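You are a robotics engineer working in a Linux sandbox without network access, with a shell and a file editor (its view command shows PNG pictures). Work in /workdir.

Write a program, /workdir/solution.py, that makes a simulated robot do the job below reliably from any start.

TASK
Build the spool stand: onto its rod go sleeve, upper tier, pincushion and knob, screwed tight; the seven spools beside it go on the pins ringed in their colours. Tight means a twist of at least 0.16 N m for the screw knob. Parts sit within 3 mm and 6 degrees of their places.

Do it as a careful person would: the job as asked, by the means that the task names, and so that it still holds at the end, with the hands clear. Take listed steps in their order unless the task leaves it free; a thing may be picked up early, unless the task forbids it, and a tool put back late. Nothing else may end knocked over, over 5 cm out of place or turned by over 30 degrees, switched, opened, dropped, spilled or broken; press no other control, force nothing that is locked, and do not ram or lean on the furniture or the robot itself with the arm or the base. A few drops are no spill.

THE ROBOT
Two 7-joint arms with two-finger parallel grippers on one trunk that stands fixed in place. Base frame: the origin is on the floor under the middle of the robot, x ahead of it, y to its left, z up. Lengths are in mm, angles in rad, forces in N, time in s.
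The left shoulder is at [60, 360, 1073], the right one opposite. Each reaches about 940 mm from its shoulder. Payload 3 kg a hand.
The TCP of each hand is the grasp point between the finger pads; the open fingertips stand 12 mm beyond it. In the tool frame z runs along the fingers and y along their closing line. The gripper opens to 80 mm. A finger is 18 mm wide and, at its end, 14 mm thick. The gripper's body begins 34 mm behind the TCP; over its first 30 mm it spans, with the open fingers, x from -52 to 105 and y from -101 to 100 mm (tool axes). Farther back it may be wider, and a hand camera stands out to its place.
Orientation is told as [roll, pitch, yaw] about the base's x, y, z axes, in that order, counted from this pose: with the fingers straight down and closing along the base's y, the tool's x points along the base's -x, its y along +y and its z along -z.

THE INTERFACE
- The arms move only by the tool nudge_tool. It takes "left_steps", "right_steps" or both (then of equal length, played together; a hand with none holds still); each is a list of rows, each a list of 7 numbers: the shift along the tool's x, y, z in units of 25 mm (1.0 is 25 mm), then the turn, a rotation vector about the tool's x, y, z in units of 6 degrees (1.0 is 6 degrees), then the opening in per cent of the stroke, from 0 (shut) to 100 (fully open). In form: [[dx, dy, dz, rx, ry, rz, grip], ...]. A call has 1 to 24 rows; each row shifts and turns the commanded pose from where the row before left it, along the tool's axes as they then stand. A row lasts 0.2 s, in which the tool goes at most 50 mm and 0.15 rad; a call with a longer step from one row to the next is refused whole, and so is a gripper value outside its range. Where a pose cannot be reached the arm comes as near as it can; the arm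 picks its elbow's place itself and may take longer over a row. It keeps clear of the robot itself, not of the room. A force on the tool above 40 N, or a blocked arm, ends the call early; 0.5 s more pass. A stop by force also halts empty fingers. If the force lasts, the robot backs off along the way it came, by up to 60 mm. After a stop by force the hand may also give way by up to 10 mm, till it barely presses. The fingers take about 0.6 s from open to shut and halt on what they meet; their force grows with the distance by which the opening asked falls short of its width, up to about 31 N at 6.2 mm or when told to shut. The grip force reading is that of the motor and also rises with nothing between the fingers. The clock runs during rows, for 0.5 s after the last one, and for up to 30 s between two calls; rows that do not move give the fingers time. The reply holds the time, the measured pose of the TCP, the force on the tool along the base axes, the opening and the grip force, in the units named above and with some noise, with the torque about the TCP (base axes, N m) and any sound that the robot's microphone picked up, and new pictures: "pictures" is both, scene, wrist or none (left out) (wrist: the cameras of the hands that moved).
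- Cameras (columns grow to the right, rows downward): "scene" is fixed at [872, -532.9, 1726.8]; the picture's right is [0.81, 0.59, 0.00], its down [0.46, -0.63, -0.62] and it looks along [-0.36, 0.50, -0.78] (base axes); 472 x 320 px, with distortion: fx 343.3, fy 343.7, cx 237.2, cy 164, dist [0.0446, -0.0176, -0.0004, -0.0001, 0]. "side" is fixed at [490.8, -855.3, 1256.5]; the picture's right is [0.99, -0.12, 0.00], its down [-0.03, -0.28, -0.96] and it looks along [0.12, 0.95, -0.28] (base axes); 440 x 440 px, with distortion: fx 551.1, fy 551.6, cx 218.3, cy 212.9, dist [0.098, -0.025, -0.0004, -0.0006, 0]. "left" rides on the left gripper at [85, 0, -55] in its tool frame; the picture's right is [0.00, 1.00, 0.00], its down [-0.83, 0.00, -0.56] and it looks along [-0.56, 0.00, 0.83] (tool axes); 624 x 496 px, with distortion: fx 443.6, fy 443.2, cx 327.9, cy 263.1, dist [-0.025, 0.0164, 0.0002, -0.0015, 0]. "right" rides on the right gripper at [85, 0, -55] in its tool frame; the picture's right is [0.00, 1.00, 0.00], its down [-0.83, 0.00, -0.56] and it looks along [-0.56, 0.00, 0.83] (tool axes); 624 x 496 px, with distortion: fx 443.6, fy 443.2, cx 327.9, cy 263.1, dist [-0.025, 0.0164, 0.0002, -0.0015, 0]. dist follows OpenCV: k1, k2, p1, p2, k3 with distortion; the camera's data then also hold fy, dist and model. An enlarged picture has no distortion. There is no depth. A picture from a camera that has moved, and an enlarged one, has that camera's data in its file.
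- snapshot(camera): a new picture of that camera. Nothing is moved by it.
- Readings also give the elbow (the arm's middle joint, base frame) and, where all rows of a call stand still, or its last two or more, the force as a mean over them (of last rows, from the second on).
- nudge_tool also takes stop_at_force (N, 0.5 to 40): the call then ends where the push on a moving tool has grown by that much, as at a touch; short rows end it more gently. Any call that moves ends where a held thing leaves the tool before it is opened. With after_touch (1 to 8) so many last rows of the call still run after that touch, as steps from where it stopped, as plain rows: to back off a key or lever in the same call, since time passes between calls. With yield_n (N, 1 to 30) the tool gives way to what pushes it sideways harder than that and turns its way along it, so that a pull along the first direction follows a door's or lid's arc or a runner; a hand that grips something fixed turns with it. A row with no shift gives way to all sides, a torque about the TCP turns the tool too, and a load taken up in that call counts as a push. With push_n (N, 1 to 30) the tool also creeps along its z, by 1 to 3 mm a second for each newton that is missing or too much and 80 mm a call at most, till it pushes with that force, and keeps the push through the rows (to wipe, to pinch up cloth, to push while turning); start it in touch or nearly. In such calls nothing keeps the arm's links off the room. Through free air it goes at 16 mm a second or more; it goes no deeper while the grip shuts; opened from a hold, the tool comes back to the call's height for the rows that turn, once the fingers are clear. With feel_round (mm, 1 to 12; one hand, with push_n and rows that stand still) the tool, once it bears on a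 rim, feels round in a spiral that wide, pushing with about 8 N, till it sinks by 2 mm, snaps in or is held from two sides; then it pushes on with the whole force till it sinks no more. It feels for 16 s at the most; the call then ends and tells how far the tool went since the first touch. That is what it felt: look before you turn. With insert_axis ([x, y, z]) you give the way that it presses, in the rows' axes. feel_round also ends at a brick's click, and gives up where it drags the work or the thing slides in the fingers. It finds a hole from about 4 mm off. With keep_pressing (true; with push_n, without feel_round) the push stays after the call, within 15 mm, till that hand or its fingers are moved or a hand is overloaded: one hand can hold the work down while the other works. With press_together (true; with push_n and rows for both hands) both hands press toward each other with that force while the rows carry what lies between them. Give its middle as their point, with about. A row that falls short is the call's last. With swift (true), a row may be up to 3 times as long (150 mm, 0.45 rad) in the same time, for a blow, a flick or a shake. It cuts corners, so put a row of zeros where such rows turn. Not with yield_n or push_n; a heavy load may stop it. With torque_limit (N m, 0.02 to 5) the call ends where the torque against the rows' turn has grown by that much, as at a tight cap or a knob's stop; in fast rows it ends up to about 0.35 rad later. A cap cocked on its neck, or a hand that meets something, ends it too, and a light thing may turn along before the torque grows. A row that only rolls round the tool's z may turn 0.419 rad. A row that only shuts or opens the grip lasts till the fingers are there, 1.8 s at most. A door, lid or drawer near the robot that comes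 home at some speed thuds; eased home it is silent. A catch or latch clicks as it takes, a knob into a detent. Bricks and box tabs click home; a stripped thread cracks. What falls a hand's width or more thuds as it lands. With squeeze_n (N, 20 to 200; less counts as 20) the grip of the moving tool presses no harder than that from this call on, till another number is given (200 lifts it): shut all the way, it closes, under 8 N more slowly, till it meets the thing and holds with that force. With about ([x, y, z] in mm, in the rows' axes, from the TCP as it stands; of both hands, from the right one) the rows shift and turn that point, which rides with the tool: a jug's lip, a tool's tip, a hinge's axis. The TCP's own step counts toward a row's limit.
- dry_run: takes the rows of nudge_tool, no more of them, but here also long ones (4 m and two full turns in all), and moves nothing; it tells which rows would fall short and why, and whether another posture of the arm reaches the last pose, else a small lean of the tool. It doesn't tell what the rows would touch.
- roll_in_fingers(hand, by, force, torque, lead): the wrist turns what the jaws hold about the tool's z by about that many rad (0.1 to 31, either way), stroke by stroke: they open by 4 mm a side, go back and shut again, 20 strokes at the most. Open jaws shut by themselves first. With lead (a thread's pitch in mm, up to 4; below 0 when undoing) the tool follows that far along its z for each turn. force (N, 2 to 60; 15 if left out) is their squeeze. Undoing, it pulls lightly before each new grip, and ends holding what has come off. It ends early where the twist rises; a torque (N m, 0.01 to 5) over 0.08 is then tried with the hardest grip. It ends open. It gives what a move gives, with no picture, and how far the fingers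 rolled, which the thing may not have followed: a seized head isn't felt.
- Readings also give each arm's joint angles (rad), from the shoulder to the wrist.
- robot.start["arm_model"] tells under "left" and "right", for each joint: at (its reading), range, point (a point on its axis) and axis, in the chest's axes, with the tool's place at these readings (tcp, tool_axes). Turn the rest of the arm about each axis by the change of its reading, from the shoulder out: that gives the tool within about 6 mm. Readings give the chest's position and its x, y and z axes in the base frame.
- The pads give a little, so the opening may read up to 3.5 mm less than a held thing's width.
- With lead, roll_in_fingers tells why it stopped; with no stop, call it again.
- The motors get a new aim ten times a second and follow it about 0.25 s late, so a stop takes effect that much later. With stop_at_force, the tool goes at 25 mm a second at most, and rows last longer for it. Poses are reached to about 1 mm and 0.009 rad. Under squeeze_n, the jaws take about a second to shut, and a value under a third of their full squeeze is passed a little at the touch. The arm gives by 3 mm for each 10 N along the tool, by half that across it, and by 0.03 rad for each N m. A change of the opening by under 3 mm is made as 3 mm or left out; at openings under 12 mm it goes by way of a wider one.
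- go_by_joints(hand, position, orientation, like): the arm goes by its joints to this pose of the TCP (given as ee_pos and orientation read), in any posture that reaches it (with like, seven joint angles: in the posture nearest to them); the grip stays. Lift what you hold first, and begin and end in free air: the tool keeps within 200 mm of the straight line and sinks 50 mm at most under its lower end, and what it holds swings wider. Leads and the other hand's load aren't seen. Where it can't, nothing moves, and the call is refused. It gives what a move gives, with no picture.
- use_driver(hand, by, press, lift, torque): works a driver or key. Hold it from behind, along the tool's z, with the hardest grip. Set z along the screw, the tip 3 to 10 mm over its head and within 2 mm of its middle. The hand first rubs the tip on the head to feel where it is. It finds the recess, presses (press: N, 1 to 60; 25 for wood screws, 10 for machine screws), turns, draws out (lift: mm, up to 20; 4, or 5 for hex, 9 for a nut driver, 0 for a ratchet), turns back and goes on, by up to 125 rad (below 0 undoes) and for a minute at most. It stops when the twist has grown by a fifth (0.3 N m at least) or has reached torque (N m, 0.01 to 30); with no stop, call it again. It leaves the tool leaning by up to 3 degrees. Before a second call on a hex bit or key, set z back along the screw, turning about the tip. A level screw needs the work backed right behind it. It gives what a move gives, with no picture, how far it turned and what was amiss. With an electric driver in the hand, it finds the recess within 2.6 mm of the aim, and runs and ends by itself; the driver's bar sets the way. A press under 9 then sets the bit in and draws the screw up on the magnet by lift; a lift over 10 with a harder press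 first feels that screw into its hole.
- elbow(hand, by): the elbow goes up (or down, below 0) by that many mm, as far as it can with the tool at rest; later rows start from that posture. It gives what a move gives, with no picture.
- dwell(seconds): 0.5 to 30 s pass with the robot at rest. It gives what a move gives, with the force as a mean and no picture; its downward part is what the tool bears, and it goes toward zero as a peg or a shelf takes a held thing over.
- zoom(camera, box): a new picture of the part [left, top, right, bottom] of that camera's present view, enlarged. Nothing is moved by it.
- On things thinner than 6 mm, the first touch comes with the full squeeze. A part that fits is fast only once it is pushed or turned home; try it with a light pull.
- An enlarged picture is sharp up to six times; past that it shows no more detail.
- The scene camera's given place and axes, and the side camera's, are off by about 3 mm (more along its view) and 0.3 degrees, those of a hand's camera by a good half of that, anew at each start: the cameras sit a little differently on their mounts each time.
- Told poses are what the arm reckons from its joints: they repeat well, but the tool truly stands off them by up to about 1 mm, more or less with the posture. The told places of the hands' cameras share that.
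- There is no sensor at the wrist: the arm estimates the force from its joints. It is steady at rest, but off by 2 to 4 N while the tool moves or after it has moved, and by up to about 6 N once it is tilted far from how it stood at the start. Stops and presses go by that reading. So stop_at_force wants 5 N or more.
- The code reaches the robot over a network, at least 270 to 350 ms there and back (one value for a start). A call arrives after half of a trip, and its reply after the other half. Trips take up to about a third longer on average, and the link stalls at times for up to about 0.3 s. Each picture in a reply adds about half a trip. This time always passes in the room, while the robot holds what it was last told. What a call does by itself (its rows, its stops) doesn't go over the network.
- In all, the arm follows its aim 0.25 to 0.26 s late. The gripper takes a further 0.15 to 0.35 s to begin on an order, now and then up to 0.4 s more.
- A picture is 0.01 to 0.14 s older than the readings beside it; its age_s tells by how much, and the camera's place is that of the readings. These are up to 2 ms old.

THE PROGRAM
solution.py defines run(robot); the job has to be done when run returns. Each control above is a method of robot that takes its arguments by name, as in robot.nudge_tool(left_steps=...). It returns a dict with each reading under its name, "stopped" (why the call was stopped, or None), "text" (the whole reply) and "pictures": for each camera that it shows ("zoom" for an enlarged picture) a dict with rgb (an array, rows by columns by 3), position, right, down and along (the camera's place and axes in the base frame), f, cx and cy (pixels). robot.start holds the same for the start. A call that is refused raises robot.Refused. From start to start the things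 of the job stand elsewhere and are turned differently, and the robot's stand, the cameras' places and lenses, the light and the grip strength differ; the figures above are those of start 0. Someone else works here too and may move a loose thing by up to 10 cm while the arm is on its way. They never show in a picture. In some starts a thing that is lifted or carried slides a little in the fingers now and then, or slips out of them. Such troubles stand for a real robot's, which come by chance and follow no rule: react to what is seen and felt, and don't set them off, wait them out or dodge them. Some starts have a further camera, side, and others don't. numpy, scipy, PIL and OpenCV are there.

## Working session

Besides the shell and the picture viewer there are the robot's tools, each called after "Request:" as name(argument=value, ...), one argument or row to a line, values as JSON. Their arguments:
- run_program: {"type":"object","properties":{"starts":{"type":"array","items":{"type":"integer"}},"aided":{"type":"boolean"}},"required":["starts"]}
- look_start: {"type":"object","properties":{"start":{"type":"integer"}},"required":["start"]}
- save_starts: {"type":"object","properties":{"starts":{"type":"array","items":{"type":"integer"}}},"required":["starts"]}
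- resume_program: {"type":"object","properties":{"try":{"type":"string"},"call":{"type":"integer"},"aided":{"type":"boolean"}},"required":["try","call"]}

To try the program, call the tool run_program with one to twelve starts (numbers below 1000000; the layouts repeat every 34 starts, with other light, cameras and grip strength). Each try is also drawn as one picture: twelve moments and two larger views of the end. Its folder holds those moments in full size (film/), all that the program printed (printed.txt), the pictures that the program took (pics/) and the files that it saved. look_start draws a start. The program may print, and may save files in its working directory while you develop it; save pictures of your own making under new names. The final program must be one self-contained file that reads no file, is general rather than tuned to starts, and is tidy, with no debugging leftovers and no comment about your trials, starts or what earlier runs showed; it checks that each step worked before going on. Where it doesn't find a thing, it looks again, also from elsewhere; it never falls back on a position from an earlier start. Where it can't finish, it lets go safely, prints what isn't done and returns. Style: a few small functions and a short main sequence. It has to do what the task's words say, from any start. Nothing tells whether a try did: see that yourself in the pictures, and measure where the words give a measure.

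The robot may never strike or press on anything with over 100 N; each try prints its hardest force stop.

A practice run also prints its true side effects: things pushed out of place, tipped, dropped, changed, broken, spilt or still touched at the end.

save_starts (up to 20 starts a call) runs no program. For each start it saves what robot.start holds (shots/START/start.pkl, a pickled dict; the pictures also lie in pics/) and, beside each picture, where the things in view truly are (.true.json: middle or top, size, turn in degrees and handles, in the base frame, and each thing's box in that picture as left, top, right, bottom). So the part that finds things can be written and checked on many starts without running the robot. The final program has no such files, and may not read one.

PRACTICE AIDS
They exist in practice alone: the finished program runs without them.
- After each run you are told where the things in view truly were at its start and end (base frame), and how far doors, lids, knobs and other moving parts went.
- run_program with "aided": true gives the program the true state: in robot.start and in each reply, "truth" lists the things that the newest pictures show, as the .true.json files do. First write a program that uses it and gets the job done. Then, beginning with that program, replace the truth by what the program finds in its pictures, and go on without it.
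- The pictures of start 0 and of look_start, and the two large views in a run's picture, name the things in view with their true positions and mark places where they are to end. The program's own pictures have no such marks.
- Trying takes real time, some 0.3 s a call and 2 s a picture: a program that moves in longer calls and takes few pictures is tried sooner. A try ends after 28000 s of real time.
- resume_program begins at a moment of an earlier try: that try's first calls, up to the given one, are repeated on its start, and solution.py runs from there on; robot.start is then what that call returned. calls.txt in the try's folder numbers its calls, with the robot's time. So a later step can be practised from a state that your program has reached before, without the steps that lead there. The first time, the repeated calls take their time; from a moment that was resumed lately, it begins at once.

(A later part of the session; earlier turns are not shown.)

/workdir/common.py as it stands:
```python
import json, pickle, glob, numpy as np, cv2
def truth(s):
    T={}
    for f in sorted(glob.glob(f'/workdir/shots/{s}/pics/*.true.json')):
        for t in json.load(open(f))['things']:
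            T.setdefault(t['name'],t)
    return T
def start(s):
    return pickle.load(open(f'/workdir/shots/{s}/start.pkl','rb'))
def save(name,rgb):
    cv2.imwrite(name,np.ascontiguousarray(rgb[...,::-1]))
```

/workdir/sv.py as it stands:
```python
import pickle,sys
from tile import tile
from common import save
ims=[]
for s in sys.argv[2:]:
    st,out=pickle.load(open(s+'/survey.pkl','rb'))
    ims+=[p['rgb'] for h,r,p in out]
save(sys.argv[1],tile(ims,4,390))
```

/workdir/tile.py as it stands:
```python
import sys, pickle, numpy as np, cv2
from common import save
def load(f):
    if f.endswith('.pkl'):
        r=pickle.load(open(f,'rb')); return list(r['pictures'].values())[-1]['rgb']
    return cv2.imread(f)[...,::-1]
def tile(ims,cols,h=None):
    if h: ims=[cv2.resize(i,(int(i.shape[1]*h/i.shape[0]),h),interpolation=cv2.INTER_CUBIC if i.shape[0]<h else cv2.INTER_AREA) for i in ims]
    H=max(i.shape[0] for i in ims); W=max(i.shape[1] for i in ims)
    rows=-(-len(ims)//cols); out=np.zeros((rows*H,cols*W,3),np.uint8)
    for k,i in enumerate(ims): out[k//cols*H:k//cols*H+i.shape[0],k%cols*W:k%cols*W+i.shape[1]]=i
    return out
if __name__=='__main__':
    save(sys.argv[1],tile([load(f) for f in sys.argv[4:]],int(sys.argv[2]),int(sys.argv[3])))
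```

Request:
run_program(
  starts=[0,21,9,20,30,16,31,7,2,14,24,29],
  aided=true,
)

```text
start 0: the program ran to its end; ended at 48 s after 19 calls; force stops 0; side effects: none; picture: runs/010_start0/film.png
truly, at the start (base frame, mm): spool stand base middle [690.0, 30.0, 996.0], turned -90.0 degrees; brass sleeve middle [565.0, -236.0, 937.0], turned -67.0 degrees; upper tier middle [697.0, -151.0, 940.0], turned -145.0 degrees; pincushion middle [658.0, -355.0, 921.0], turned -8.0 degrees; red cotton spool middle [597.0, 172.0, 932.0], turned -151.0 degrees; blue cotton spool middle [727.0, 160.0, 932.0], turned -106.0 degrees; yellow cotton spool middle [671.0, 282.0, 932.0], turned -108.0 degrees; white cotton spool middle [878.0, -5.0, 932.0], turned 139.0 degrees; green cotton spool middle [773.0, 238.0, 932.0], turned 57.0 degrees; orange cotton spool middle [579.0, 80.0, 932.0], turned -56.0 degrees; purple cotton spool middle [787.0, 141.0, 932.0], turned 72.0 degrees; screw knob middle [799.0, 47.0, 919.0], turned 61.0 degrees; vacuum pump knob middle [920.0, 130.0, 1103.0], slid to -0.0 (shut 0.0, open 42.0); bobbin winder crank middle [825.0, 380.0, 961.0], turned to 0.0 degrees (shut 0.0, open 360.0); vacuum treat jar lid middle [918.0, 130.0, 1035.0], turned to -0.0 degrees (shut 0.0, open 100.0); vacuum release button middle [920.0, 92.0, 1035.0], slid to -0.0 (shut 0.0, open 3.0)
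truly, at the end (base frame, mm): spool stand base middle [690.0, 30.0, 996.0], turned -90.0 degrees; brass sleeve middle [565.0, -236.0, 937.0], turned -67.0 degrees; upper tier middle [697.0, -151.0, 940.0], turned -145.0 degrees; pincushion middle [658.0, -355.0, 921.0], turned -8.0 degrees; red cotton spool middle [597.0, 172.0, 932.0], turned -151.0 degrees; blue cotton spool middle [727.0, 160.0, 932.0], turned -106.0 degrees; yellow cotton spool middle [671.0, 282.0, 932.0], turned -108.0 degrees; white cotton spool middle [878.0, -5.0, 932.0], turned 139.0 degrees; green cotton spool middle [773.0, 238.0, 932.0], turned 57.0 degrees; orange cotton spool middle [579.0, 80.0, 932.0], turned -56.0 degrees; purple cotton spool middle [787.0, 141.0, 932.0], turned 72.0 degrees; screw knob middle [799.0, 47.0, 919.0], turned 61.0 degrees
truly, parts that move: vacuum pump knob slides from 0 (shut) to 42 (open) mm: -0 at the start, -0 to -0 on the way, -0 at the end; bobbin winder crank turns from 0 (shut) to 360 (open) degrees: 0 at the start, 0 to 0 on the way, 0 at the end; vacuum treat jar lid turns from 0 (shut) to 100 (open) degrees: -0 at the start, -0 to -0 on the way, -0 at the end; vacuum release button slides from 0 (shut) to 3 (open) mm: -0 at the start, -0 to -0 on the way, -0 at the end; winder bobbin cup turns from 0 (shut) to 360 (open) degrees: 0 at the start, 0 to 0 on the way, 0 at the end; tester contact slides from 0 (shut) to 22 (open) mm: -0 at the start, -0 to -0 on the way, -0 at the end

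start 21: the program ran to its end; ended at 53 s after 20 calls; force stops 0; side effects: none; picture: runs/010_start21/film.png
truly, at the start (base frame, mm): spool stand base middle [504.0, 408.0, 996.0], turned 125.0 degrees; brass sleeve middle [409.0, 476.0, 937.0], turned 25.0 degrees; upper tier middle [639.0, 313.0, 940.0], turned -48.0 degrees; pincushion middle [698.0, 171.0, 921.0], turned 5.0 degrees; red cotton spool middle [383.0, 513.0, 932.0], turned 144.0 degrees; blue cotton spool middle [575.0, 593.0, 932.0], turned 53.0 degrees; yellow cotton spool middle [304.0, 528.0, 932.0], turned -64.0 degrees; white cotton spool middle [512.0, 579.0, 932.0], turned 57.0 degrees; green cotton spool middle [252.0, 691.0, 932.0], turned -55.0 degrees; orange cotton spool middle [339.0, 468.0, 932.0], turned 83.0 degrees; purple cotton spool middle [407.0, 611.0, 932.0], turned -67.0 degrees; screw knob middle [713.0, 395.0, 919.0], turned -21.0 degrees; vacuum pump knob middle [629.0, 672.0, 1103.0], slid to -0.0 (shut 0.0, open 42.0); vacuum treat jar lid middle [628.0, 671.0, 1035.0], turned to -0.0 degrees (shut 0.0, open 100.0); vacuum release button middle [656.0, 645.0, 1035.0], slid to -0.0 (shut 0.0, open 3.0); vacuum treat jar middle [634.0, 677.0, 969.0], turned -45.0 degrees
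truly, at the end (base frame, mm): spool stand base middle [504.0, 408.0, 996.0], turned 125.0 degrees; brass sleeve middle [409.0, 476.0, 937.0], turned 25.0 degrees; upper tier middle [639.0, 313.0, 940.0], turned -48.0 degrees; pincushion middle [698.0, 171.0, 921.0], turned 5.0 degrees; red cotton spool middle [383.0, 513.0, 932.0], turned 144.0 degrees; blue cotton spool middle [575.0, 593.0, 932.0], turned 53.0 degrees; yellow cotton spool middle [304.0, 528.0, 932.0], turned -64.0 degrees; white cotton spool middle [512.0, 579.0, 932.0], turned 57.0 degrees; green cotton spool middle [252.0, 691.0, 932.0], turned -55.0 degrees; orange cotton spool middle [339.0, 468.0, 932.0], turned 83.0 degrees; purple cotton spool middle [407.0, 611.0, 932.0], turned -67.0 degrees; screw knob middle [713.0, 395.0, 919.0], turned -21.0 degrees; vacuum pump knob middle [629.0, 672.0, 1103.0], slid to -0.0 (shut 0.0, open 42.0); vacuum release button middle [656.0, 645.0, 1035.0], slid to -0.0 (shut 0.0, open 3.0); vacuum treat jar lid middle [628.0, 671.0, 1035.0], turned to -0.0 degrees (shut 0.0, open 100.0)
truly, parts that move: vacuum pump knob slides from 0 (shut) to 42 (open) mm: -0 at the start, -0 to -0 on the way, -0 at the end; vacuum treat jar lid turns from 0 (shut) to 100 (open) degrees: -0 at the start, -0 to -0 on the way, -0 at the end; vacuum release button slides from 0 (shut) to 3 (open) mm: -0 at the start, -0 to -0 on the way, -0 at the end; bobbin winder crank turns from 0 (shut) to 360 (open) degrees: 0 at the start, 0 to 0 on the way, 0 at the end; winder bobbin cup turns from 0 (shut) to 360 (open) degrees: 0 at the start, 0 to 0 on the way, 0 at the end; tester contact slides from 0 (shut) to 22 (open) mm: -0 at the start, -0 to -0 on the way, -0 at the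 end

start 9: the program ran to its end; ended at 47 s after 19 calls; force stops 0; side effects: none; picture: runs/010_start9/film.png
truly, at the start (base frame, mm): spool stand base middle [803.0, -115.0, 996.0], turned -160.0 degrees; brass sleeve middle [633.0, -423.0, 937.0], turned -48.0 degrees; upper tier middle [791.0, -308.0, 940.0], turned 91.0 degrees; pincushion middle [639.0, -232.0, 921.0], turned 91.0 degrees; red cotton spool middle [642.0, -8.0, 932.0], turned 89.0 degrees; blue cotton spool middle [711.0, 6.0, 932.0], turned -179.0 degrees; yellow cotton spool middle [639.0, 175.0, 932.0], turned 163.0 degrees; white cotton spool middle [830.0, 61.0, 932.0], turned 177.0 degrees; green cotton spool middle [677.0, 106.0, 932.0], turned -132.0 degrees; orange cotton spool middle [632.0, -68.0, 932.0], turned 2.0 degrees; purple cotton spool middle [740.0, 86.0, 932.0], turned 169.0 degrees; screw knob middle [669.0, -348.0, 919.0], turned 44.0 degrees
truly, at the end (base frame, mm): spool stand base middle [803.0, -115.0, 996.0], turned -160.0 degrees; brass sleeve middle [633.0, -423.0, 937.0], turned -48.0 degrees; upper tier middle [791.0, -308.0, 940.0], turned 91.0 degrees; pincushion middle [639.0, -232.0, 921.0], turned 91.0 degrees; red cotton spool middle [642.0, -8.0, 932.0], turned 89.0 degrees; blue cotton spool middle [711.0, 6.0, 932.0], turned -179.0 degrees; yellow cotton spool middle [639.0, 175.0, 932.0], turned 163.0 degrees; white cotton spool middle [830.0, 61.0, 932.0], turned 177.0 degrees; green cotton spool middle [677.0, 106.0, 932.0], turned -132.0 degrees; orange cotton spool middle [632.0, -68.0, 932.0], turned 2.0 degrees; purple cotton spool middle [740.0, 86.0, 932.0], turned 169.0 degrees; screw knob middle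 [669.0, -348.0, 919.0], turned 44.0 degrees
truly, parts that move: bobbin winder crank turns from 0 (shut) to 360 (open) degrees: 0 at the start, 0 to 0 on the way, 0 at the end; winder bobbin cup turns from 0 (shut) to 360 (open) degrees: 0 at the start, 0 to 0 on the way, 0 at the end; vacuum pump knob slides from 0 (shut) to 42 (open) mm: -0 at the start, -0 to -0 on the way, -0 at the end; vacuum treat jar lid turns from 0 (shut) to 100 (open) degrees: -0 at the start, -0 to -0 on the way, -0 at the end; vacuum release button slides from 0 (shut) to 3 (open) mm: -0 at the start, -0 to -0 on the way, -0 at the end; tester contact slides from 0 (shut) to 22 (open) mm: -0 at the start, -0 to -0 on the way, -0 at the end

start 20: the program ran to its end; ended at 51 s after 19 calls; force stops 0; side effects: none; picture: runs/010_start20/film.png
truly, at the start (base frame, mm): spool stand base middle [725.0, -122.0, 996.0], turned -2.0 degrees; brass sleeve middle [864.0, -186.0, 937.0], turned 5.0 degrees; upper tier middle [746.0, -272.0, 940.0], turned -84.0 degrees; pincushion middle [627.0, -295.0, 921.0], turned -92.0 degrees; red cotton spool middle [637.0, 82.0, 932.0], turned 168.0 degrees; blue cotton spool middle [852.0, -129.0, 932.0], turned 20.0 degrees; yellow cotton spool middle [800.0, 244.0, 932.0], turned 135.0 degrees; white cotton spool middle [801.0, 88.0, 932.0], turned 86.0 degrees; green cotton spool middle [908.0, 95.0, 932.0], turned 130.0 degrees; orange cotton spool middle [654.0, 12.0, 932.0], turned 158.0 degrees; purple cotton spool middle [742.0, 32.0, 932.0], turned 94.0 degrees; screw knob middle [731.0, -395.0, 919.0], turned 75.0 degrees; bobbin winder crank middle [875.0, 230.0, 961.0], turned to 0.0 degrees (shut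 0.0, open 360.0)
truly, at the end (base frame, mm): spool stand base middle [725.0, -122.0, 996.0], turned -2.0 degrees; brass sleeve middle [864.0, -186.0, 937.0], turned 5.0 degrees; upper tier middle [746.0, -272.0, 940.0], turned -84.0 degrees; pincushion middle [627.0, -295.0, 921.0], turned -92.0 degrees; red cotton spool middle [637.0, 82.0, 932.0], turned 168.0 degrees; blue cotton spool middle [852.0, -129.0, 932.0], turned 20.0 degrees; yellow cotton spool middle [800.0, 244.0, 932.0], turned 135.0 degrees; white cotton spool middle [801.0, 88.0, 932.0], turned 86.0 degrees; green cotton spool middle [908.0, 95.0, 932.0], turned 130.0 degrees; orange cotton spool middle [654.0, 12.0, 932.0], turned 158.0 degrees; purple cotton spool middle [742.0, 32.0, 932.0], turned 94.0 degrees; screw knob middle [731.0, -395.0, 919.0], turned 75.0 degrees
truly, parts that move: bobbin winder crank turns from 0 (shut) to 360 (open) degrees: 0 at the start, 0 to 0 on the way, 0 at the end; vacuum pump knob slides from 0 (shut) to 42 (open) mm: -0 at the start, -0 to -0 on the way, -0 at the end; vacuum treat jar lid turns from 0 (shut) to 100 (open) degrees: -0 at the start, -0 to -0 on the way, -0 at the end; vacuum release button slides from 0 (shut) to 3 (open) mm: -0 at the start, -0 to -0 on the way, -0 at the end; tester contact slides from 0 (shut) to 22 (open) mm: -0 at the start, -0 to -0 on the way, -0 at the end

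start 30: the program ran to its end; ended at 50 s after 20 calls; force stops 0; side effects: none; picture: runs/010_start30/film.png
truly, at the start (base frame, mm): spool stand base middle [763.0, -215.0, 996.0], turned -11.0 degrees; brass sleeve middle [676.0, -383.0, 937.0], turned 126.0 degrees; upper tier middle [791.0, -401.0, 940.0], turned 82.0 degrees; pincushion middle [670.0, -483.0, 921.0], turned -67.0 degrees; red cotton spool middle [617.0, 31.0, 932.0], turned -108.0 degrees; blue cotton spool middle [798.0, -89.0, 932.0], turned 24.0 degrees; yellow cotton spool middle [605.0, 203.0, 932.0], turned 162.0 degrees; white cotton spool middle [862.0, -96.0, 932.0], turned -1.0 degrees; green cotton spool middle [709.0, 174.0, 932.0], turned 56.0 degrees; orange cotton spool middle [732.0, -97.0, 932.0], turned -36.0 degrees; purple cotton spool middle [778.0, -2.0, 932.0], turned -132.0 degrees; screw knob middle [636.0, -222.0, 919.0], turned 3.0 degrees
truly, at the end (base frame, mm): spool stand base middle [763.0, -215.0, 996.0], turned -11.0 degrees; brass sleeve middle [676.0, -383.0, 937.0], turned 126.0 degrees; upper tier middle [791.0, -401.0, 940.0], turned 82.0 degrees; pincushion middle [670.0, -483.0, 921.0], turned -67.0 degrees; red cotton spool middle [617.0, 31.0, 932.0], turned -108.0 degrees; blue cotton spool middle [798.0, -89.0, 932.0], turned 24.0 degrees; yellow cotton spool middle [605.0, 203.0, 932.0], turned 162.0 degrees; white cotton spool middle [862.0, -96.0, 932.0], turned -1.0 degrees; green cotton spool middle [709.0, 174.0, 932.0], turned 56.0 degrees; orange cotton spool middle [732.0, -97.0, 932.0], turned -36.0 degrees; purple cotton spool middle [778.0, -2.0, 932.0], turned -132.0 degrees; screw knob middle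 [636.0, -222.0, 919.0], turned 3.0 degrees
truly, parts that move: bobbin winder crank turns from 0 (shut) to 360 (open) degrees: 0 at the start, 0 to 0 on the way, 0 at the end; vacuum pump knob slides from 0 (shut) to 42 (open) mm: -0 at the start, -0 to -0 on the way, -0 at the end; vacuum treat jar lid turns from 0 (shut) to 100 (open) degrees: -0 at the start, -0 to -0 on the way, -0 at the end; winder bobbin cup turns from 0 (shut) to 360 (open) degrees: 0 at the start, 0 to 0 on the way, 0 at the end; tester contact slides from 0 (shut) to 22 (open) mm: -0 at the start, -0 to -0 on the way, -0 at the end; vacuum release button slides from 0 (shut) to 3 (open) mm: -0 at the start, -0 to -0 on the way, -0 at the end

start 16: the program ran to its end; ended at 48 s after 19 calls; force stops 0; side effects: none; picture: runs/010_start16/film.png
truly, at the start (base frame, mm): spool stand base middle [750.0, -34.0, 996.0], turned -87.0 degrees; brass sleeve middle [725.0, -375.0, 937.0], turned 16.0 degrees; upper tier middle [771.0, -208.0, 940.0], turned -106.0 degrees; pincushion middle [629.0, -158.0, 921.0], turned -140.0 degrees; red cotton spool middle [703.0, 189.0, 932.0], turned 162.0 degrees; blue cotton spool middle [766.0, 134.0, 932.0], turned -174.0 degrees; yellow cotton spool middle [767.0, 187.0, 932.0], turned 77.0 degrees; white cotton spool middle [834.0, 241.0, 932.0], turned -34.0 degrees; green cotton spool middle [816.0, 355.0, 932.0], turned -133.0 degrees; orange cotton spool middle [633.0, 66.0, 932.0], turned -156.0 degrees; purple cotton spool middle [726.0, 260.0, 932.0], turned -24.0 degrees; screw knob middle [895.0, -67.0, 919.0], turned 168.0 degrees; tester contact middle [910.0, -216.0, 943.0], slid to -0.0 (shut 0.0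, open 22.0); cell tester middle [930.0, -180.0, 926.0], turned -90.0 degrees; thread reel middle [920.0, -330.0, 936.0], turned -90.0 degrees
truly, at the end (base frame, mm): spool stand base middle [750.0, -34.0, 996.0], turned -87.0 degrees; brass sleeve middle [725.0, -375.0, 937.0], turned 16.0 degrees; upper tier middle [771.0, -208.0, 940.0], turned -106.0 degrees; pincushion middle [629.0, -158.0, 921.0], turned -140.0 degrees; red cotton spool middle [703.0, 189.0, 932.0], turned 162.0 degrees; blue cotton spool middle [766.0, 134.0, 932.0], turned -174.0 degrees; yellow cotton spool middle [767.0, 187.0, 932.0], turned 77.0 degrees; white cotton spool middle [834.0, 241.0, 932.0], turned -34.0 degrees; green cotton spool middle [816.0, 355.0, 932.0], turned -133.0 degrees; orange cotton spool middle [633.0, 66.0, 932.0], turned -156.0 degrees; purple cotton spool middle [726.0, 260.0, 932.0], turned -24.0 degrees; screw knob middle [895.0, -67.0, 919.0], turned 168.0 degrees
truly, parts that move: tester contact slides from 0 (shut) to 22 (open) mm: -0 at the start, -0 to -0 on the way, -0 at the end; bobbin winder crank turns from 0 (shut) to 360 (open) degrees: 0 at the start, 0 to 0 on the way, 0 at the end; vacuum pump knob slides from 0 (shut) to 42 (open) mm: -0 at the start, -0 to -0 on the way, -0 at the end; vacuum treat jar lid turns from 0 (shut) to 100 (open) degrees: -0 at the start, -0 to -0 on the way, -0 at the end; vacuum release button slides from 0 (shut) to 3 (open) mm: -0 at the start, -0 to -0 on the way, -0 at the end

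start 31: the program ran to its end; ended at 51 s after 19 calls; force stops 0; side effects: none; picture: runs/010_start31/film.png
truly, at the start (base frame, mm): spool stand base middle [792.0, -84.0, 996.0], turned 160.0 degrees; brass sleeve middle [698.0, -416.0, 937.0], turned 6.0 degrees; upper tier middle [746.0, -258.0, 940.0], turned -96.0 degrees; pincushion middle [630.0, -281.0, 921.0], turned 140.0 degrees; red cotton spool middle [636.0, 162.0, 932.0], turned -4.0 degrees; blue cotton spool middle [768.0, 66.0, 932.0], turned 86.0 degrees; yellow cotton spool middle [743.0, 267.0, 932.0], turned -141.0 degrees; white cotton spool middle [789.0, 134.0, 932.0], turned -24.0 degrees; green cotton spool middle [846.0, 204.0, 932.0], turned -13.0 degrees; orange cotton spool middle [622.0, -110.0, 932.0], turned -76.0 degrees; purple cotton spool middle [637.0, -1.0, 932.0], turned -126.0 degrees; screw knob middle [787.0, -358.0, 919.0], turned -46.0 degrees; bobbin winder crank middle [875.0, 230.0, 961.0], turned to 0.0 degrees (shut 0.0, open 360.0)
truly, at the end (base frame, mm): spool stand base middle [792.0, -84.0, 996.0], turned 160.0 degrees; brass sleeve middle [698.0, -416.0, 937.0], turned 6.0 degrees; upper tier middle [746.0, -258.0, 940.0], turned -96.0 degrees; pincushion middle [630.0, -281.0, 921.0], turned 140.0 degrees; red cotton spool middle [636.0, 162.0, 932.0], turned -4.0 degrees; blue cotton spool middle [768.0, 66.0, 932.0], turned 86.0 degrees; yellow cotton spool middle [743.0, 267.0, 932.0], turned -141.0 degrees; white cotton spool middle [789.0, 134.0, 932.0], turned -24.0 degrees; green cotton spool middle [846.0, 204.0, 932.0], turned -13.0 degrees; orange cotton spool middle [622.0, -110.0, 932.0], turned -76.0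 degrees; purple cotton spool middle [637.0, -1.0, 932.0], turned -126.0 degrees; screw knob middle [787.0, -358.0, 919.0], turned -46.0 degrees
truly, parts that move: bobbin winder crank turns from 0 (shut) to 360 (open) degrees: 0 at the start, 0 to 0 on the way, 0 at the end; winder bobbin cup turns from 0 (shut) to 360 (open) degrees: 0 at the start, 0 to 0 on the way, 0 at the end; vacuum pump knob slides from 0 (shut) to 42 (open) mm: -0 at the start, -0 to -0 on the way, -0 at the end; vacuum treat jar lid turns from 0 (shut) to 100 (open) degrees: -0 at the start, -0 to -0 on the way, -0 at the end; vacuum release button slides from 0 (shut) to 3 (open) mm: -0 at the start, -0 to -0 on the way, -0 at the end; tester contact slides from 0 (shut) to 22 (open) mm: -0 at the start, -0 to -0 on the way, -0 at the end

start 7: the program ran to its end; ended at 49 s after 19 calls; force stops 0; side effects: none; picture: runs/010_start7/film.png
truly, at the start (base frame, mm): spool stand base middle [663.0, 26.0, 996.0], turned -160.0 degrees; brass sleeve middle [768.0, -256.0, 937.0], turned -161.0 degrees; upper tier middle [715.0, -135.0, 940.0], turned -90.0 degrees; pincushion middle [598.0, -142.0, 921.0], turned 179.0 degrees; red cotton spool middle [566.0, 148.0, 932.0], turned 173.0 degrees; blue cotton spool middle [672.0, 152.0, 932.0], turned -92.0 degrees; yellow cotton spool middle [606.0, 343.0, 932.0], turned -85.0 degrees; white cotton spool middle [743.0, 183.0, 932.0], turned 153.0 degrees; green cotton spool middle [576.0, 395.0, 932.0], turned 89.0 degrees; orange cotton spool middle [591.0, 235.0, 932.0], turned -15.0 degrees; purple cotton spool middle [678.0, 230.0, 932.0], turned 7.0 degrees; screw knob middle [645.0, -251.0, 919.0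], turned -160.0 degrees; bobbin winder crank middle [825.0, 380.0, 961.0], turned to 0.0 degrees (shut 0.0, open 360.0); tester contact middle [860.0, -166.0, 943.0], slid to -0.0 (shut 0.0, open 22.0); cell tester middle [880.0, -130.0, 926.0], turned -90.0 degrees; thread reel middle [870.0, -280.0, 936.0], turned -90.0 degrees
truly, at the end (base frame, mm): spool stand base middle [663.0, 26.0, 996.0], turned -160.0 degrees; brass sleeve middle [768.0, -256.0, 937.0], turned -161.0 degrees; upper tier middle [715.0, -135.0, 940.0], turned -90.0 degrees; pincushion middle [598.0, -142.0, 921.0], turned 179.0 degrees; red cotton spool middle [566.0, 148.0, 932.0], turned 173.0 degrees; blue cotton spool middle [672.0, 152.0, 932.0], turned -92.0 degrees; yellow cotton spool middle [606.0, 343.0, 932.0], turned -85.0 degrees; white cotton spool middle [743.0, 183.0, 932.0], turned 153.0 degrees; green cotton spool middle [576.0, 395.0, 932.0], turned 89.0 degrees; orange cotton spool middle [591.0, 235.0, 932.0], turned -15.0 degrees; purple cotton spool middle [678.0, 230.0, 932.0], turned 7.0 degrees; screw knob middle [645.0, -251.0, 919.0], turned -160.0 degrees
truly, parts that move: bobbin winder crank turns from 0 (shut) to 360 (open) degrees: 0 at the start, 0 to 0 on the way, 0 at the end; tester contact slides from 0 (shut) to 22 (open) mm: -0 at the start, -0 to -0 on the way, -0 at the end; vacuum pump knob slides from 0 (shut) to 42 (open) mm: -0 at the start, -0 to -0 on the way, -0 at the end; vacuum treat jar lid turns from 0 (shut) to 100 (open) degrees: -0 at the start, -0 to -0 on the way, -0 at the end; vacuum release button slides from 0 (shut) to 3 (open) mm: -0 at the start, -0 to -0 on the way, -0 at the end

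start 2: the program ran to its end; ended at 49 s after 19 calls; force stops 0; side effects: none; picture: runs/010_start2/film.png
truly, at the start (base frame, mm): spool stand base middle [642.0, -70.0, 996.0], turned 83.0 degrees; brass sleeve middle [868.0, -73.0, 937.0], turned 48.0 degrees; upper tier middle [610.0, -246.0, 940.0], turned -90.0 degrees; pincushion middle [690.0, -438.0, 921.0], turned -147.0 degrees; red cotton spool middle [633.0, 185.0, 932.0], turned -161.0 degrees; blue cotton spool middle [714.0, 50.0, 932.0], turned 58.0 degrees; yellow cotton spool middle [657.0, 314.0, 932.0], turned 65.0 degrees; white cotton spool middle [828.0, 6.0, 932.0], turned -88.0 degrees; green cotton spool middle [650.0, 253.0, 932.0], turned 155.0 degrees; orange cotton spool middle [694.0, 107.0, 932.0], turned -174.0 degrees; purple cotton spool middle [834.0, 134.0, 932.0], turned -142.0 degrees; screw knob middle [794.0, -235.0, 919.0], turned 40.0 degrees; bobbin winder crank middle [825.0, 280.0, 961.0], turned to 0.0 degrees (shut 0.0, open 360.0); vacuum pump knob middle [920.0, 30.0, 1103.0], slid to -0.0 (shut 0.0, open 42.0); vacuum treat jar lid middle [918.0, 30.0, 1035.0], turned to -0.0 degrees (shut 0.0, open 100.0)
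truly, at the end (base frame, mm): spool stand base middle [642.0, -70.0, 996.0], turned 83.0 degrees; brass sleeve middle [868.0, -73.0, 937.0], turned 48.0 degrees; upper tier middle [610.0, -246.0, 940.0], turned -90.0 degrees; pincushion middle [690.0, -438.0, 921.0], turned -147.0 degrees; red cotton spool middle [633.0, 185.0, 932.0], turned -161.0 degrees; blue cotton spool middle [714.0, 50.0, 932.0], turned 58.0 degrees; yellow cotton spool middle [657.0, 314.0, 932.0], turned 65.0 degrees; white cotton spool middle [828.0, 6.0, 932.0], turned -88.0 degrees; green cotton spool middle [650.0, 253.0, 932.0], turned 155.0 degrees; orange cotton spool middle [694.0, 107.0, 932.0], turned -174.0 degrees; purple cotton spool middle [834.0, 134.0, 932.0], turned -142.0 degrees; screw knob middle [794.0, -235.0, 919.0], turned 40.0 degrees
truly, parts that move: bobbin winder crank turns from 0 (shut) to 360 (open) degrees: 0 at the start, 0 to 0 on the way, 0 at the end; vacuum pump knob slides from 0 (shut) to 42 (open) mm: -0 at the start, -0 to -0 on the way, -0 at the end; vacuum treat jar lid turns from 0 (shut) to 100 (open) degrees: -0 at the start, -0 to -0 on the way, -0 at the end; winder bobbin cup turns from 0 (shut) to 360 (open) degrees: 0 at the start, 0 to 0 on the way, 0 at the end; vacuum release button slides from 0 (shut) to 3 (open) mm: -0 at the start, -0 to -0 on the way, -0 at the end; tester contact slides from 0 (shut) to 22 (open) mm: -0 at the start, -0 to -0 on the way, -0 at the end

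start 14: the program ran to its end; ended at 50 s after 19 calls; force stops 0; side effects: none; picture: runs/010_start14/film.png
truly, at the start (base frame, mm): spool stand base middle [779.0, -12.0, 996.0], turned -1.0 degrees; brass sleeve middle [659.0, -292.0, 937.0], turned 167.0 degrees; upper tier middle [776.0, -258.0, 940.0], turned 101.0 degrees; pincushion middle [663.0, -161.0, 921.0], turned -2.0 degrees; red cotton spool middle [636.0, 183.0, 932.0], turned -80.0 degrees; blue cotton spool middle [659.0, 4.0, 932.0], turned -170.0 degrees; yellow cotton spool middle [641.0, 318.0, 932.0], turned 164.0 degrees; white cotton spool middle [789.0, 113.0, 932.0], turned -126.0 degrees; green cotton spool middle [700.0, 202.0, 932.0], turned -28.0 degrees; orange cotton spool middle [716.0, 108.0, 932.0], turned 158.0 degrees; purple cotton spool middle [826.0, 219.0, 932.0], turned 101.0 degrees; screw knob middle [765.0, -126.0, 919.0], turned -69.0 degrees; tester contact middle [910.0, -216.0, 943.0], slid to -0.0 (shut 0.0, open 22.0); thread reel middle [920.0, -330.0, 936.0], turned -90.0 degrees; cell tester middle [930.0, -180.0, 926.0], turned -90.0 degrees; press stud middle [915.0, -375.0, 918.0], turned -90.0 degrees
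truly, at the end (base frame, mm): spool stand base middle [779.0, -12.0, 996.0], turned -1.0 degrees; brass sleeve middle [659.0, -292.0, 937.0], turned 167.0 degrees; upper tier middle [776.0, -258.0, 940.0], turned 101.0 degrees; pincushion middle [663.0, -161.0, 921.0], turned -2.0 degrees; red cotton spool middle [636.0, 183.0, 932.0], turned -80.0 degrees; blue cotton spool middle [659.0, 4.0, 932.0], turned -170.0 degrees; yellow cotton spool middle [641.0, 318.0, 932.0], turned 164.0 degrees; white cotton spool middle [789.0, 113.0, 932.0], turned -126.0 degrees; green cotton spool middle [700.0, 202.0, 932.0], turned -28.0 degrees; orange cotton spool middle [716.0, 108.0, 932.0], turned 158.0 degrees; purple cotton spool middle [826.0, 219.0, 932.0], turned 101.0 degrees; screw knob middle [765.0, -126.0, 919.0], turned -69.0 degrees
truly, parts that move: tester contact slides from 0 (shut) to 22 (open) mm: -0 at the start, -0 to -0 on the way, -0 at the end; bobbin winder crank turns from 0 (shut) to 360 (open) degrees: 0 at the start, 0 to 0 on the way, 0 at the end; vacuum pump knob slides from 0 (shut) to 42 (open) mm: -0 at the start, -0 to -0 on the way, -0 at the end; vacuum treat jar lid turns from 0 (shut) to 100 (open) degrees: -0 at the start, -0 to -0 on the way, -0 at the end; vacuum release button slides from 0 (shut) to 3 (open) mm: -0 at the start, -0 to -0 on the way, -0 at the end

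start 24: the program ran to its end; ended at 49 s after 19 calls; force stops 0; side effects: none; picture: runs/010_start24/film.png
truly, at the start (base frame, mm): spool stand base middle [764.0, 14.0, 996.0], turned 96.0 degrees; brass sleeve middle [583.0, -115.0, 937.0], turned -143.0 degrees; upper tier middle [726.0, -184.0, 940.0], turned -114.0 degrees; pincushion middle [642.0, -57.0, 921.0], turned 97.0 degrees; red cotton spool middle [589.0, 198.0, 932.0], turned -60.0 degrees; blue cotton spool middle [625.0, 24.0, 932.0], turned -12.0 degrees; yellow cotton spool middle [665.0, 361.0, 932.0], turned -34.0 degrees; white cotton spool middle [775.0, 255.0, 932.0], turned 117.0 degrees; green cotton spool middle [704.0, 210.0, 932.0], turned -138.0 degrees; orange cotton spool middle [566.0, 28.0, 932.0], turned -179.0 degrees; purple cotton spool middle [719.0, 130.0, 932.0], turned -65.0 degrees; screw knob middle [602.0, -294.0, 919.0], turned 70.0 degrees; tester contact middle [860.0, -216.0, 943.0], slid to -0.0 (shut 0.0, open 22.0); bobbin winder crank middle [825.0, 330.0, 961.0], turned to 0.0 degrees (shut 0.0, open 360.0); thread reel middle [870.0, -330.0, 936.0], turned -90.0 degrees; cell tester middle [880.0, -180.0, 926.0], turned -90.0 degrees
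truly, at the end (base frame, mm): spool stand base middle [764.0, 14.0, 996.0], turned 96.0 degrees; brass sleeve middle [583.0, -115.0, 937.0], turned -143.0 degrees; upper tier middle [726.0, -184.0, 940.0], turned -114.0 degrees; pincushion middle [642.0, -57.0, 921.0], turned 97.0 degrees; red cotton spool middle [589.0, 198.0, 932.0], turned -60.0 degrees; blue cotton spool middle [625.0, 24.0, 932.0], turned -12.0 degrees; yellow cotton spool middle [665.0, 361.0, 932.0], turned -34.0 degrees; white cotton spool middle [775.0, 255.0, 932.0], turned 117.0 degrees; green cotton spool middle [704.0, 210.0, 932.0], turned -138.0 degrees; orange cotton spool middle [566.0, 28.0, 932.0], turned -179.0 degrees; purple cotton spool middle [719.0, 130.0, 932.0], turned -65.0 degrees; screw knob middle [602.0, -294.0, 919.0], turned 70.0 degrees
truly, parts that move: tester contact slides from 0 (shut) to 22 (open) mm: -0 at the start, -0 to -0 on the way, -0 at the end; bobbin winder crank turns from 0 (shut) to 360 (open) degrees: 0 at the start, 0 to 0 on the way, 0 at the end; vacuum pump knob slides from 0 (shut) to 42 (open) mm: -0 at the start, -0 to -0 on the way, -0 at the end; winder bobbin cup turns from 0 (shut) to 360 (open) degrees: 0 at the start, 0 to 0 on the way, 0 at the end; vacuum treat jar lid turns from 0 (shut) to 100 (open) degrees: -0 at the start, -0 to -0 on the way, -0 at the end; vacuum release button slides from 0 (shut) to 3 (open) mm: -0 at the start, -0 to -0 on the way, -0 at the end

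start 29: the program ran to its end; ended at 48 s after 19 calls; force stops 0; side effects: none; picture: runs/010_start29/film.png
truly, at the start (base frame, mm): spool stand base middle [753.0, 29.0, 996.0], turned -91.0 degrees; brass sleeve middle [657.0, -38.0, 937.0], turned 74.0 degrees; upper tier middle [735.0, -243.0, 940.0], turned -112.0 degrees; pincushion middle [615.0, 39.0, 921.0], turned -144.0 degrees; red cotton spool middle [684.0, 194.0, 932.0], turned 55.0 degrees; blue cotton spool middle [693.0, 137.0, 932.0], turned 120.0 degrees; yellow cotton spool middle [752.0, 251.0, 932.0], turned 52.0 degrees; white cotton spool middle [764.0, 160.0, 932.0], turned -159.0 degrees; green cotton spool middle [818.0, 241.0, 932.0], turned -125.0 degrees; orange cotton spool middle [600.0, 158.0, 932.0], turned 23.0 degrees; purple cotton spool middle [676.0, 277.0, 932.0], turned -58.0 degrees; screw knob middle [886.0, -34.0, 919.0], turned -60.0 degrees; tester contact middle [910.0, -166.0, 943.0], slid to -0.0 (shut 0.0, open 22.0); thread reel middle [920.0, -280.0, 936.0], turned -90.0 degrees; cell tester middle [930.0, -130.0, 926.0], turned -90.0 degrees; press stud middle [915.0, -325.0, 918.0], turned -90.0 degrees
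truly, at the end (base frame, mm): spool stand base middle [753.0, 29.0, 996.0], turned -91.0 degrees; brass sleeve middle [657.0, -38.0, 937.0], turned 74.0 degrees; upper tier middle [735.0, -243.0, 940.0], turned -112.0 degrees; pincushion middle [615.0, 39.0, 921.0], turned -144.0 degrees; red cotton spool middle [684.0, 194.0, 932.0], turned 55.0 degrees; blue cotton spool middle [693.0, 137.0, 932.0], turned 120.0 degrees; yellow cotton spool middle [752.0, 251.0, 932.0], turned 52.0 degrees; white cotton spool middle [764.0, 160.0, 932.0], turned -159.0 degrees; green cotton spool middle [818.0, 241.0, 932.0], turned -125.0 degrees; orange cotton spool middle [600.0, 158.0, 932.0], turned 23.0 degrees; purple cotton spool middle [676.0, 277.0, 932.0], turned -58.0 degrees; screw knob middle [886.0, -34.0, 919.0], turned -60.0 degrees
truly, parts that move: tester contact slides from 0 (shut) to 22 (open) mm: -0 at the start, -0 to -0 on the way, -0 at the end; bobbin winder crank turns from 0 (shut) to 360 (open) degrees: 0 at the start, 0 to 0 on the way, 0 at the end; vacuum pump knob slides from 0 (shut) to 42 (open) mm: -0 at the start, -0 to -0 on the way, -0 at the end; vacuum treat jar lid turns from 0 (shut) to 100 (open) degrees: -0 at the start, -0 to -0 on the way, -0 at the end; vacuum release button slides from 0 (shut) to 3 (open) mm: -0 at the start, -0 to -0 on the way, -0 at the end
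```

```bash
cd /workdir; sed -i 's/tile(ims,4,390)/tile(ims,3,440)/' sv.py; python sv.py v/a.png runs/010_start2
```

```text
(no output)
```

View /workdir/v/a.png

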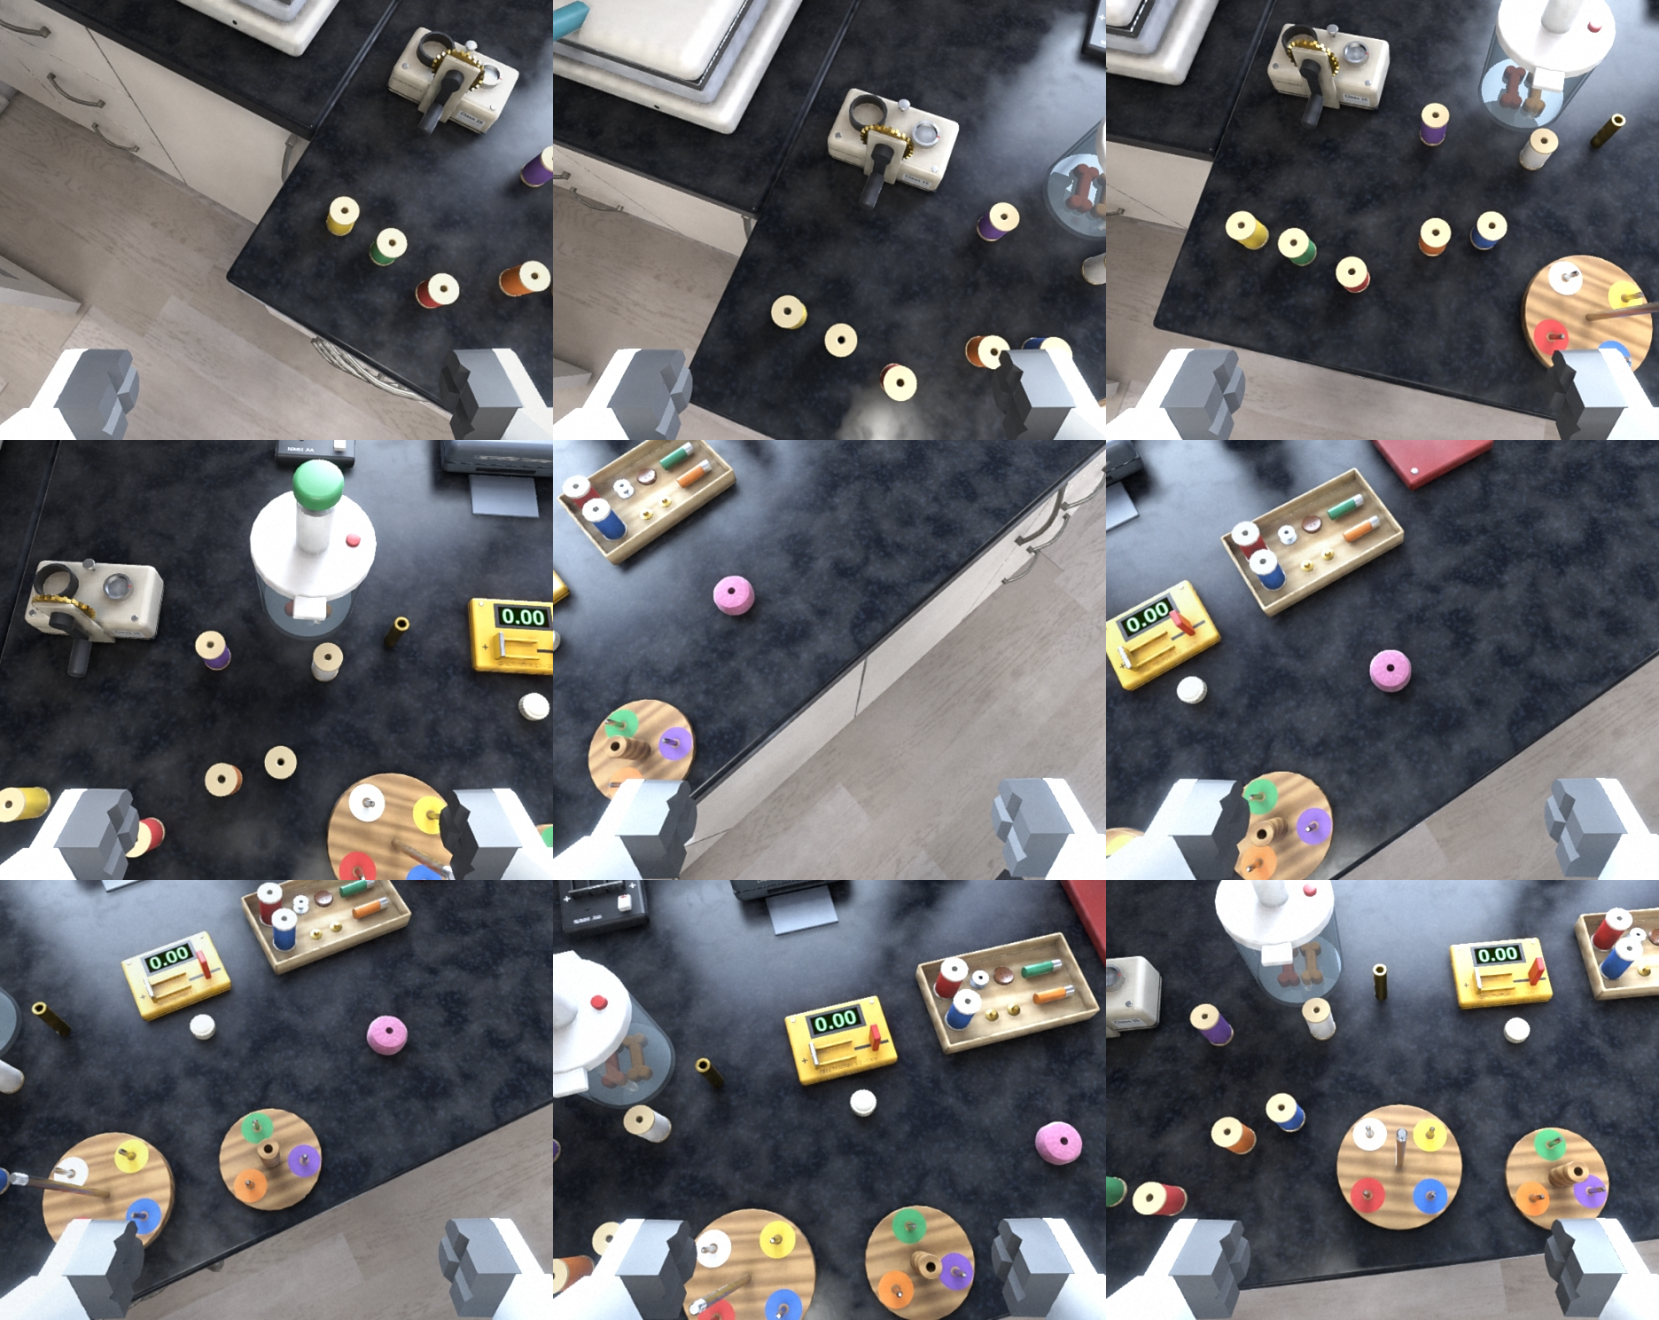

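```bash
cd /workdir; cat > fing.py <<'E'
import pickle,glob,numpy as np,cv2
from tile import tile
from common import save
ims=[]
for d in sorted(glob.glob('runs/010_*'))[:4]:
    st,out=pickle.load(open(d+'/survey.pkl','rb'))
    for h in('left','right'):
        ps=[p for hh,r,p in out if hh==h]
        if not ps: continue
        m=np.median([p['rgb'] for p in ps],0).astype(np.uint8)
        print(d,h,len(ps),ps[0]['f'],ps[0]['cx'],ps[0]['cy'],ps[0]['dist'])
        ims.append(m[365:496])
save('v/a.png',tile(ims[:6],1,330))
E
python fing.py
```

```text
runs/010_start0 left 4 443.6 327.9 263.1 [-0.025   0.0164  0.0002 -0.0015  0.    ]
runs/010_start0 right 5 443.6 327.9 263.1 [-0.025   0.0164  0.0002 -0.0015  0.    ]
runs/010_start14 left 5 443.6 327.9 263.1 [-0.025   0.0164  0.0002 -0.0015  0.    ]
runs/010_start14 right 4 443.6 327.9 263.1 [-0.025   0.0164  0.0002 -0.0015  0.    ]
runs/010_start16 left 5 443.6 327.9 263.1 [-0.025   0.0164  0.0002 -0.0015  0.    ]
runs/010_start16 right 4 443.6 327.9 263.1 [-0.025   0.0164  0.0002 -0.0015  0.    ]
runs/010_start2 left 4 443.6 327.9 263.1 [-0.025   0.0164  0.0002 -0.0015  0.    ]
runs/010_start2 right 5 443.6 327.9 263.1 [-0.025   0.0164  0.0002 -0.0015  0.    ]
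```

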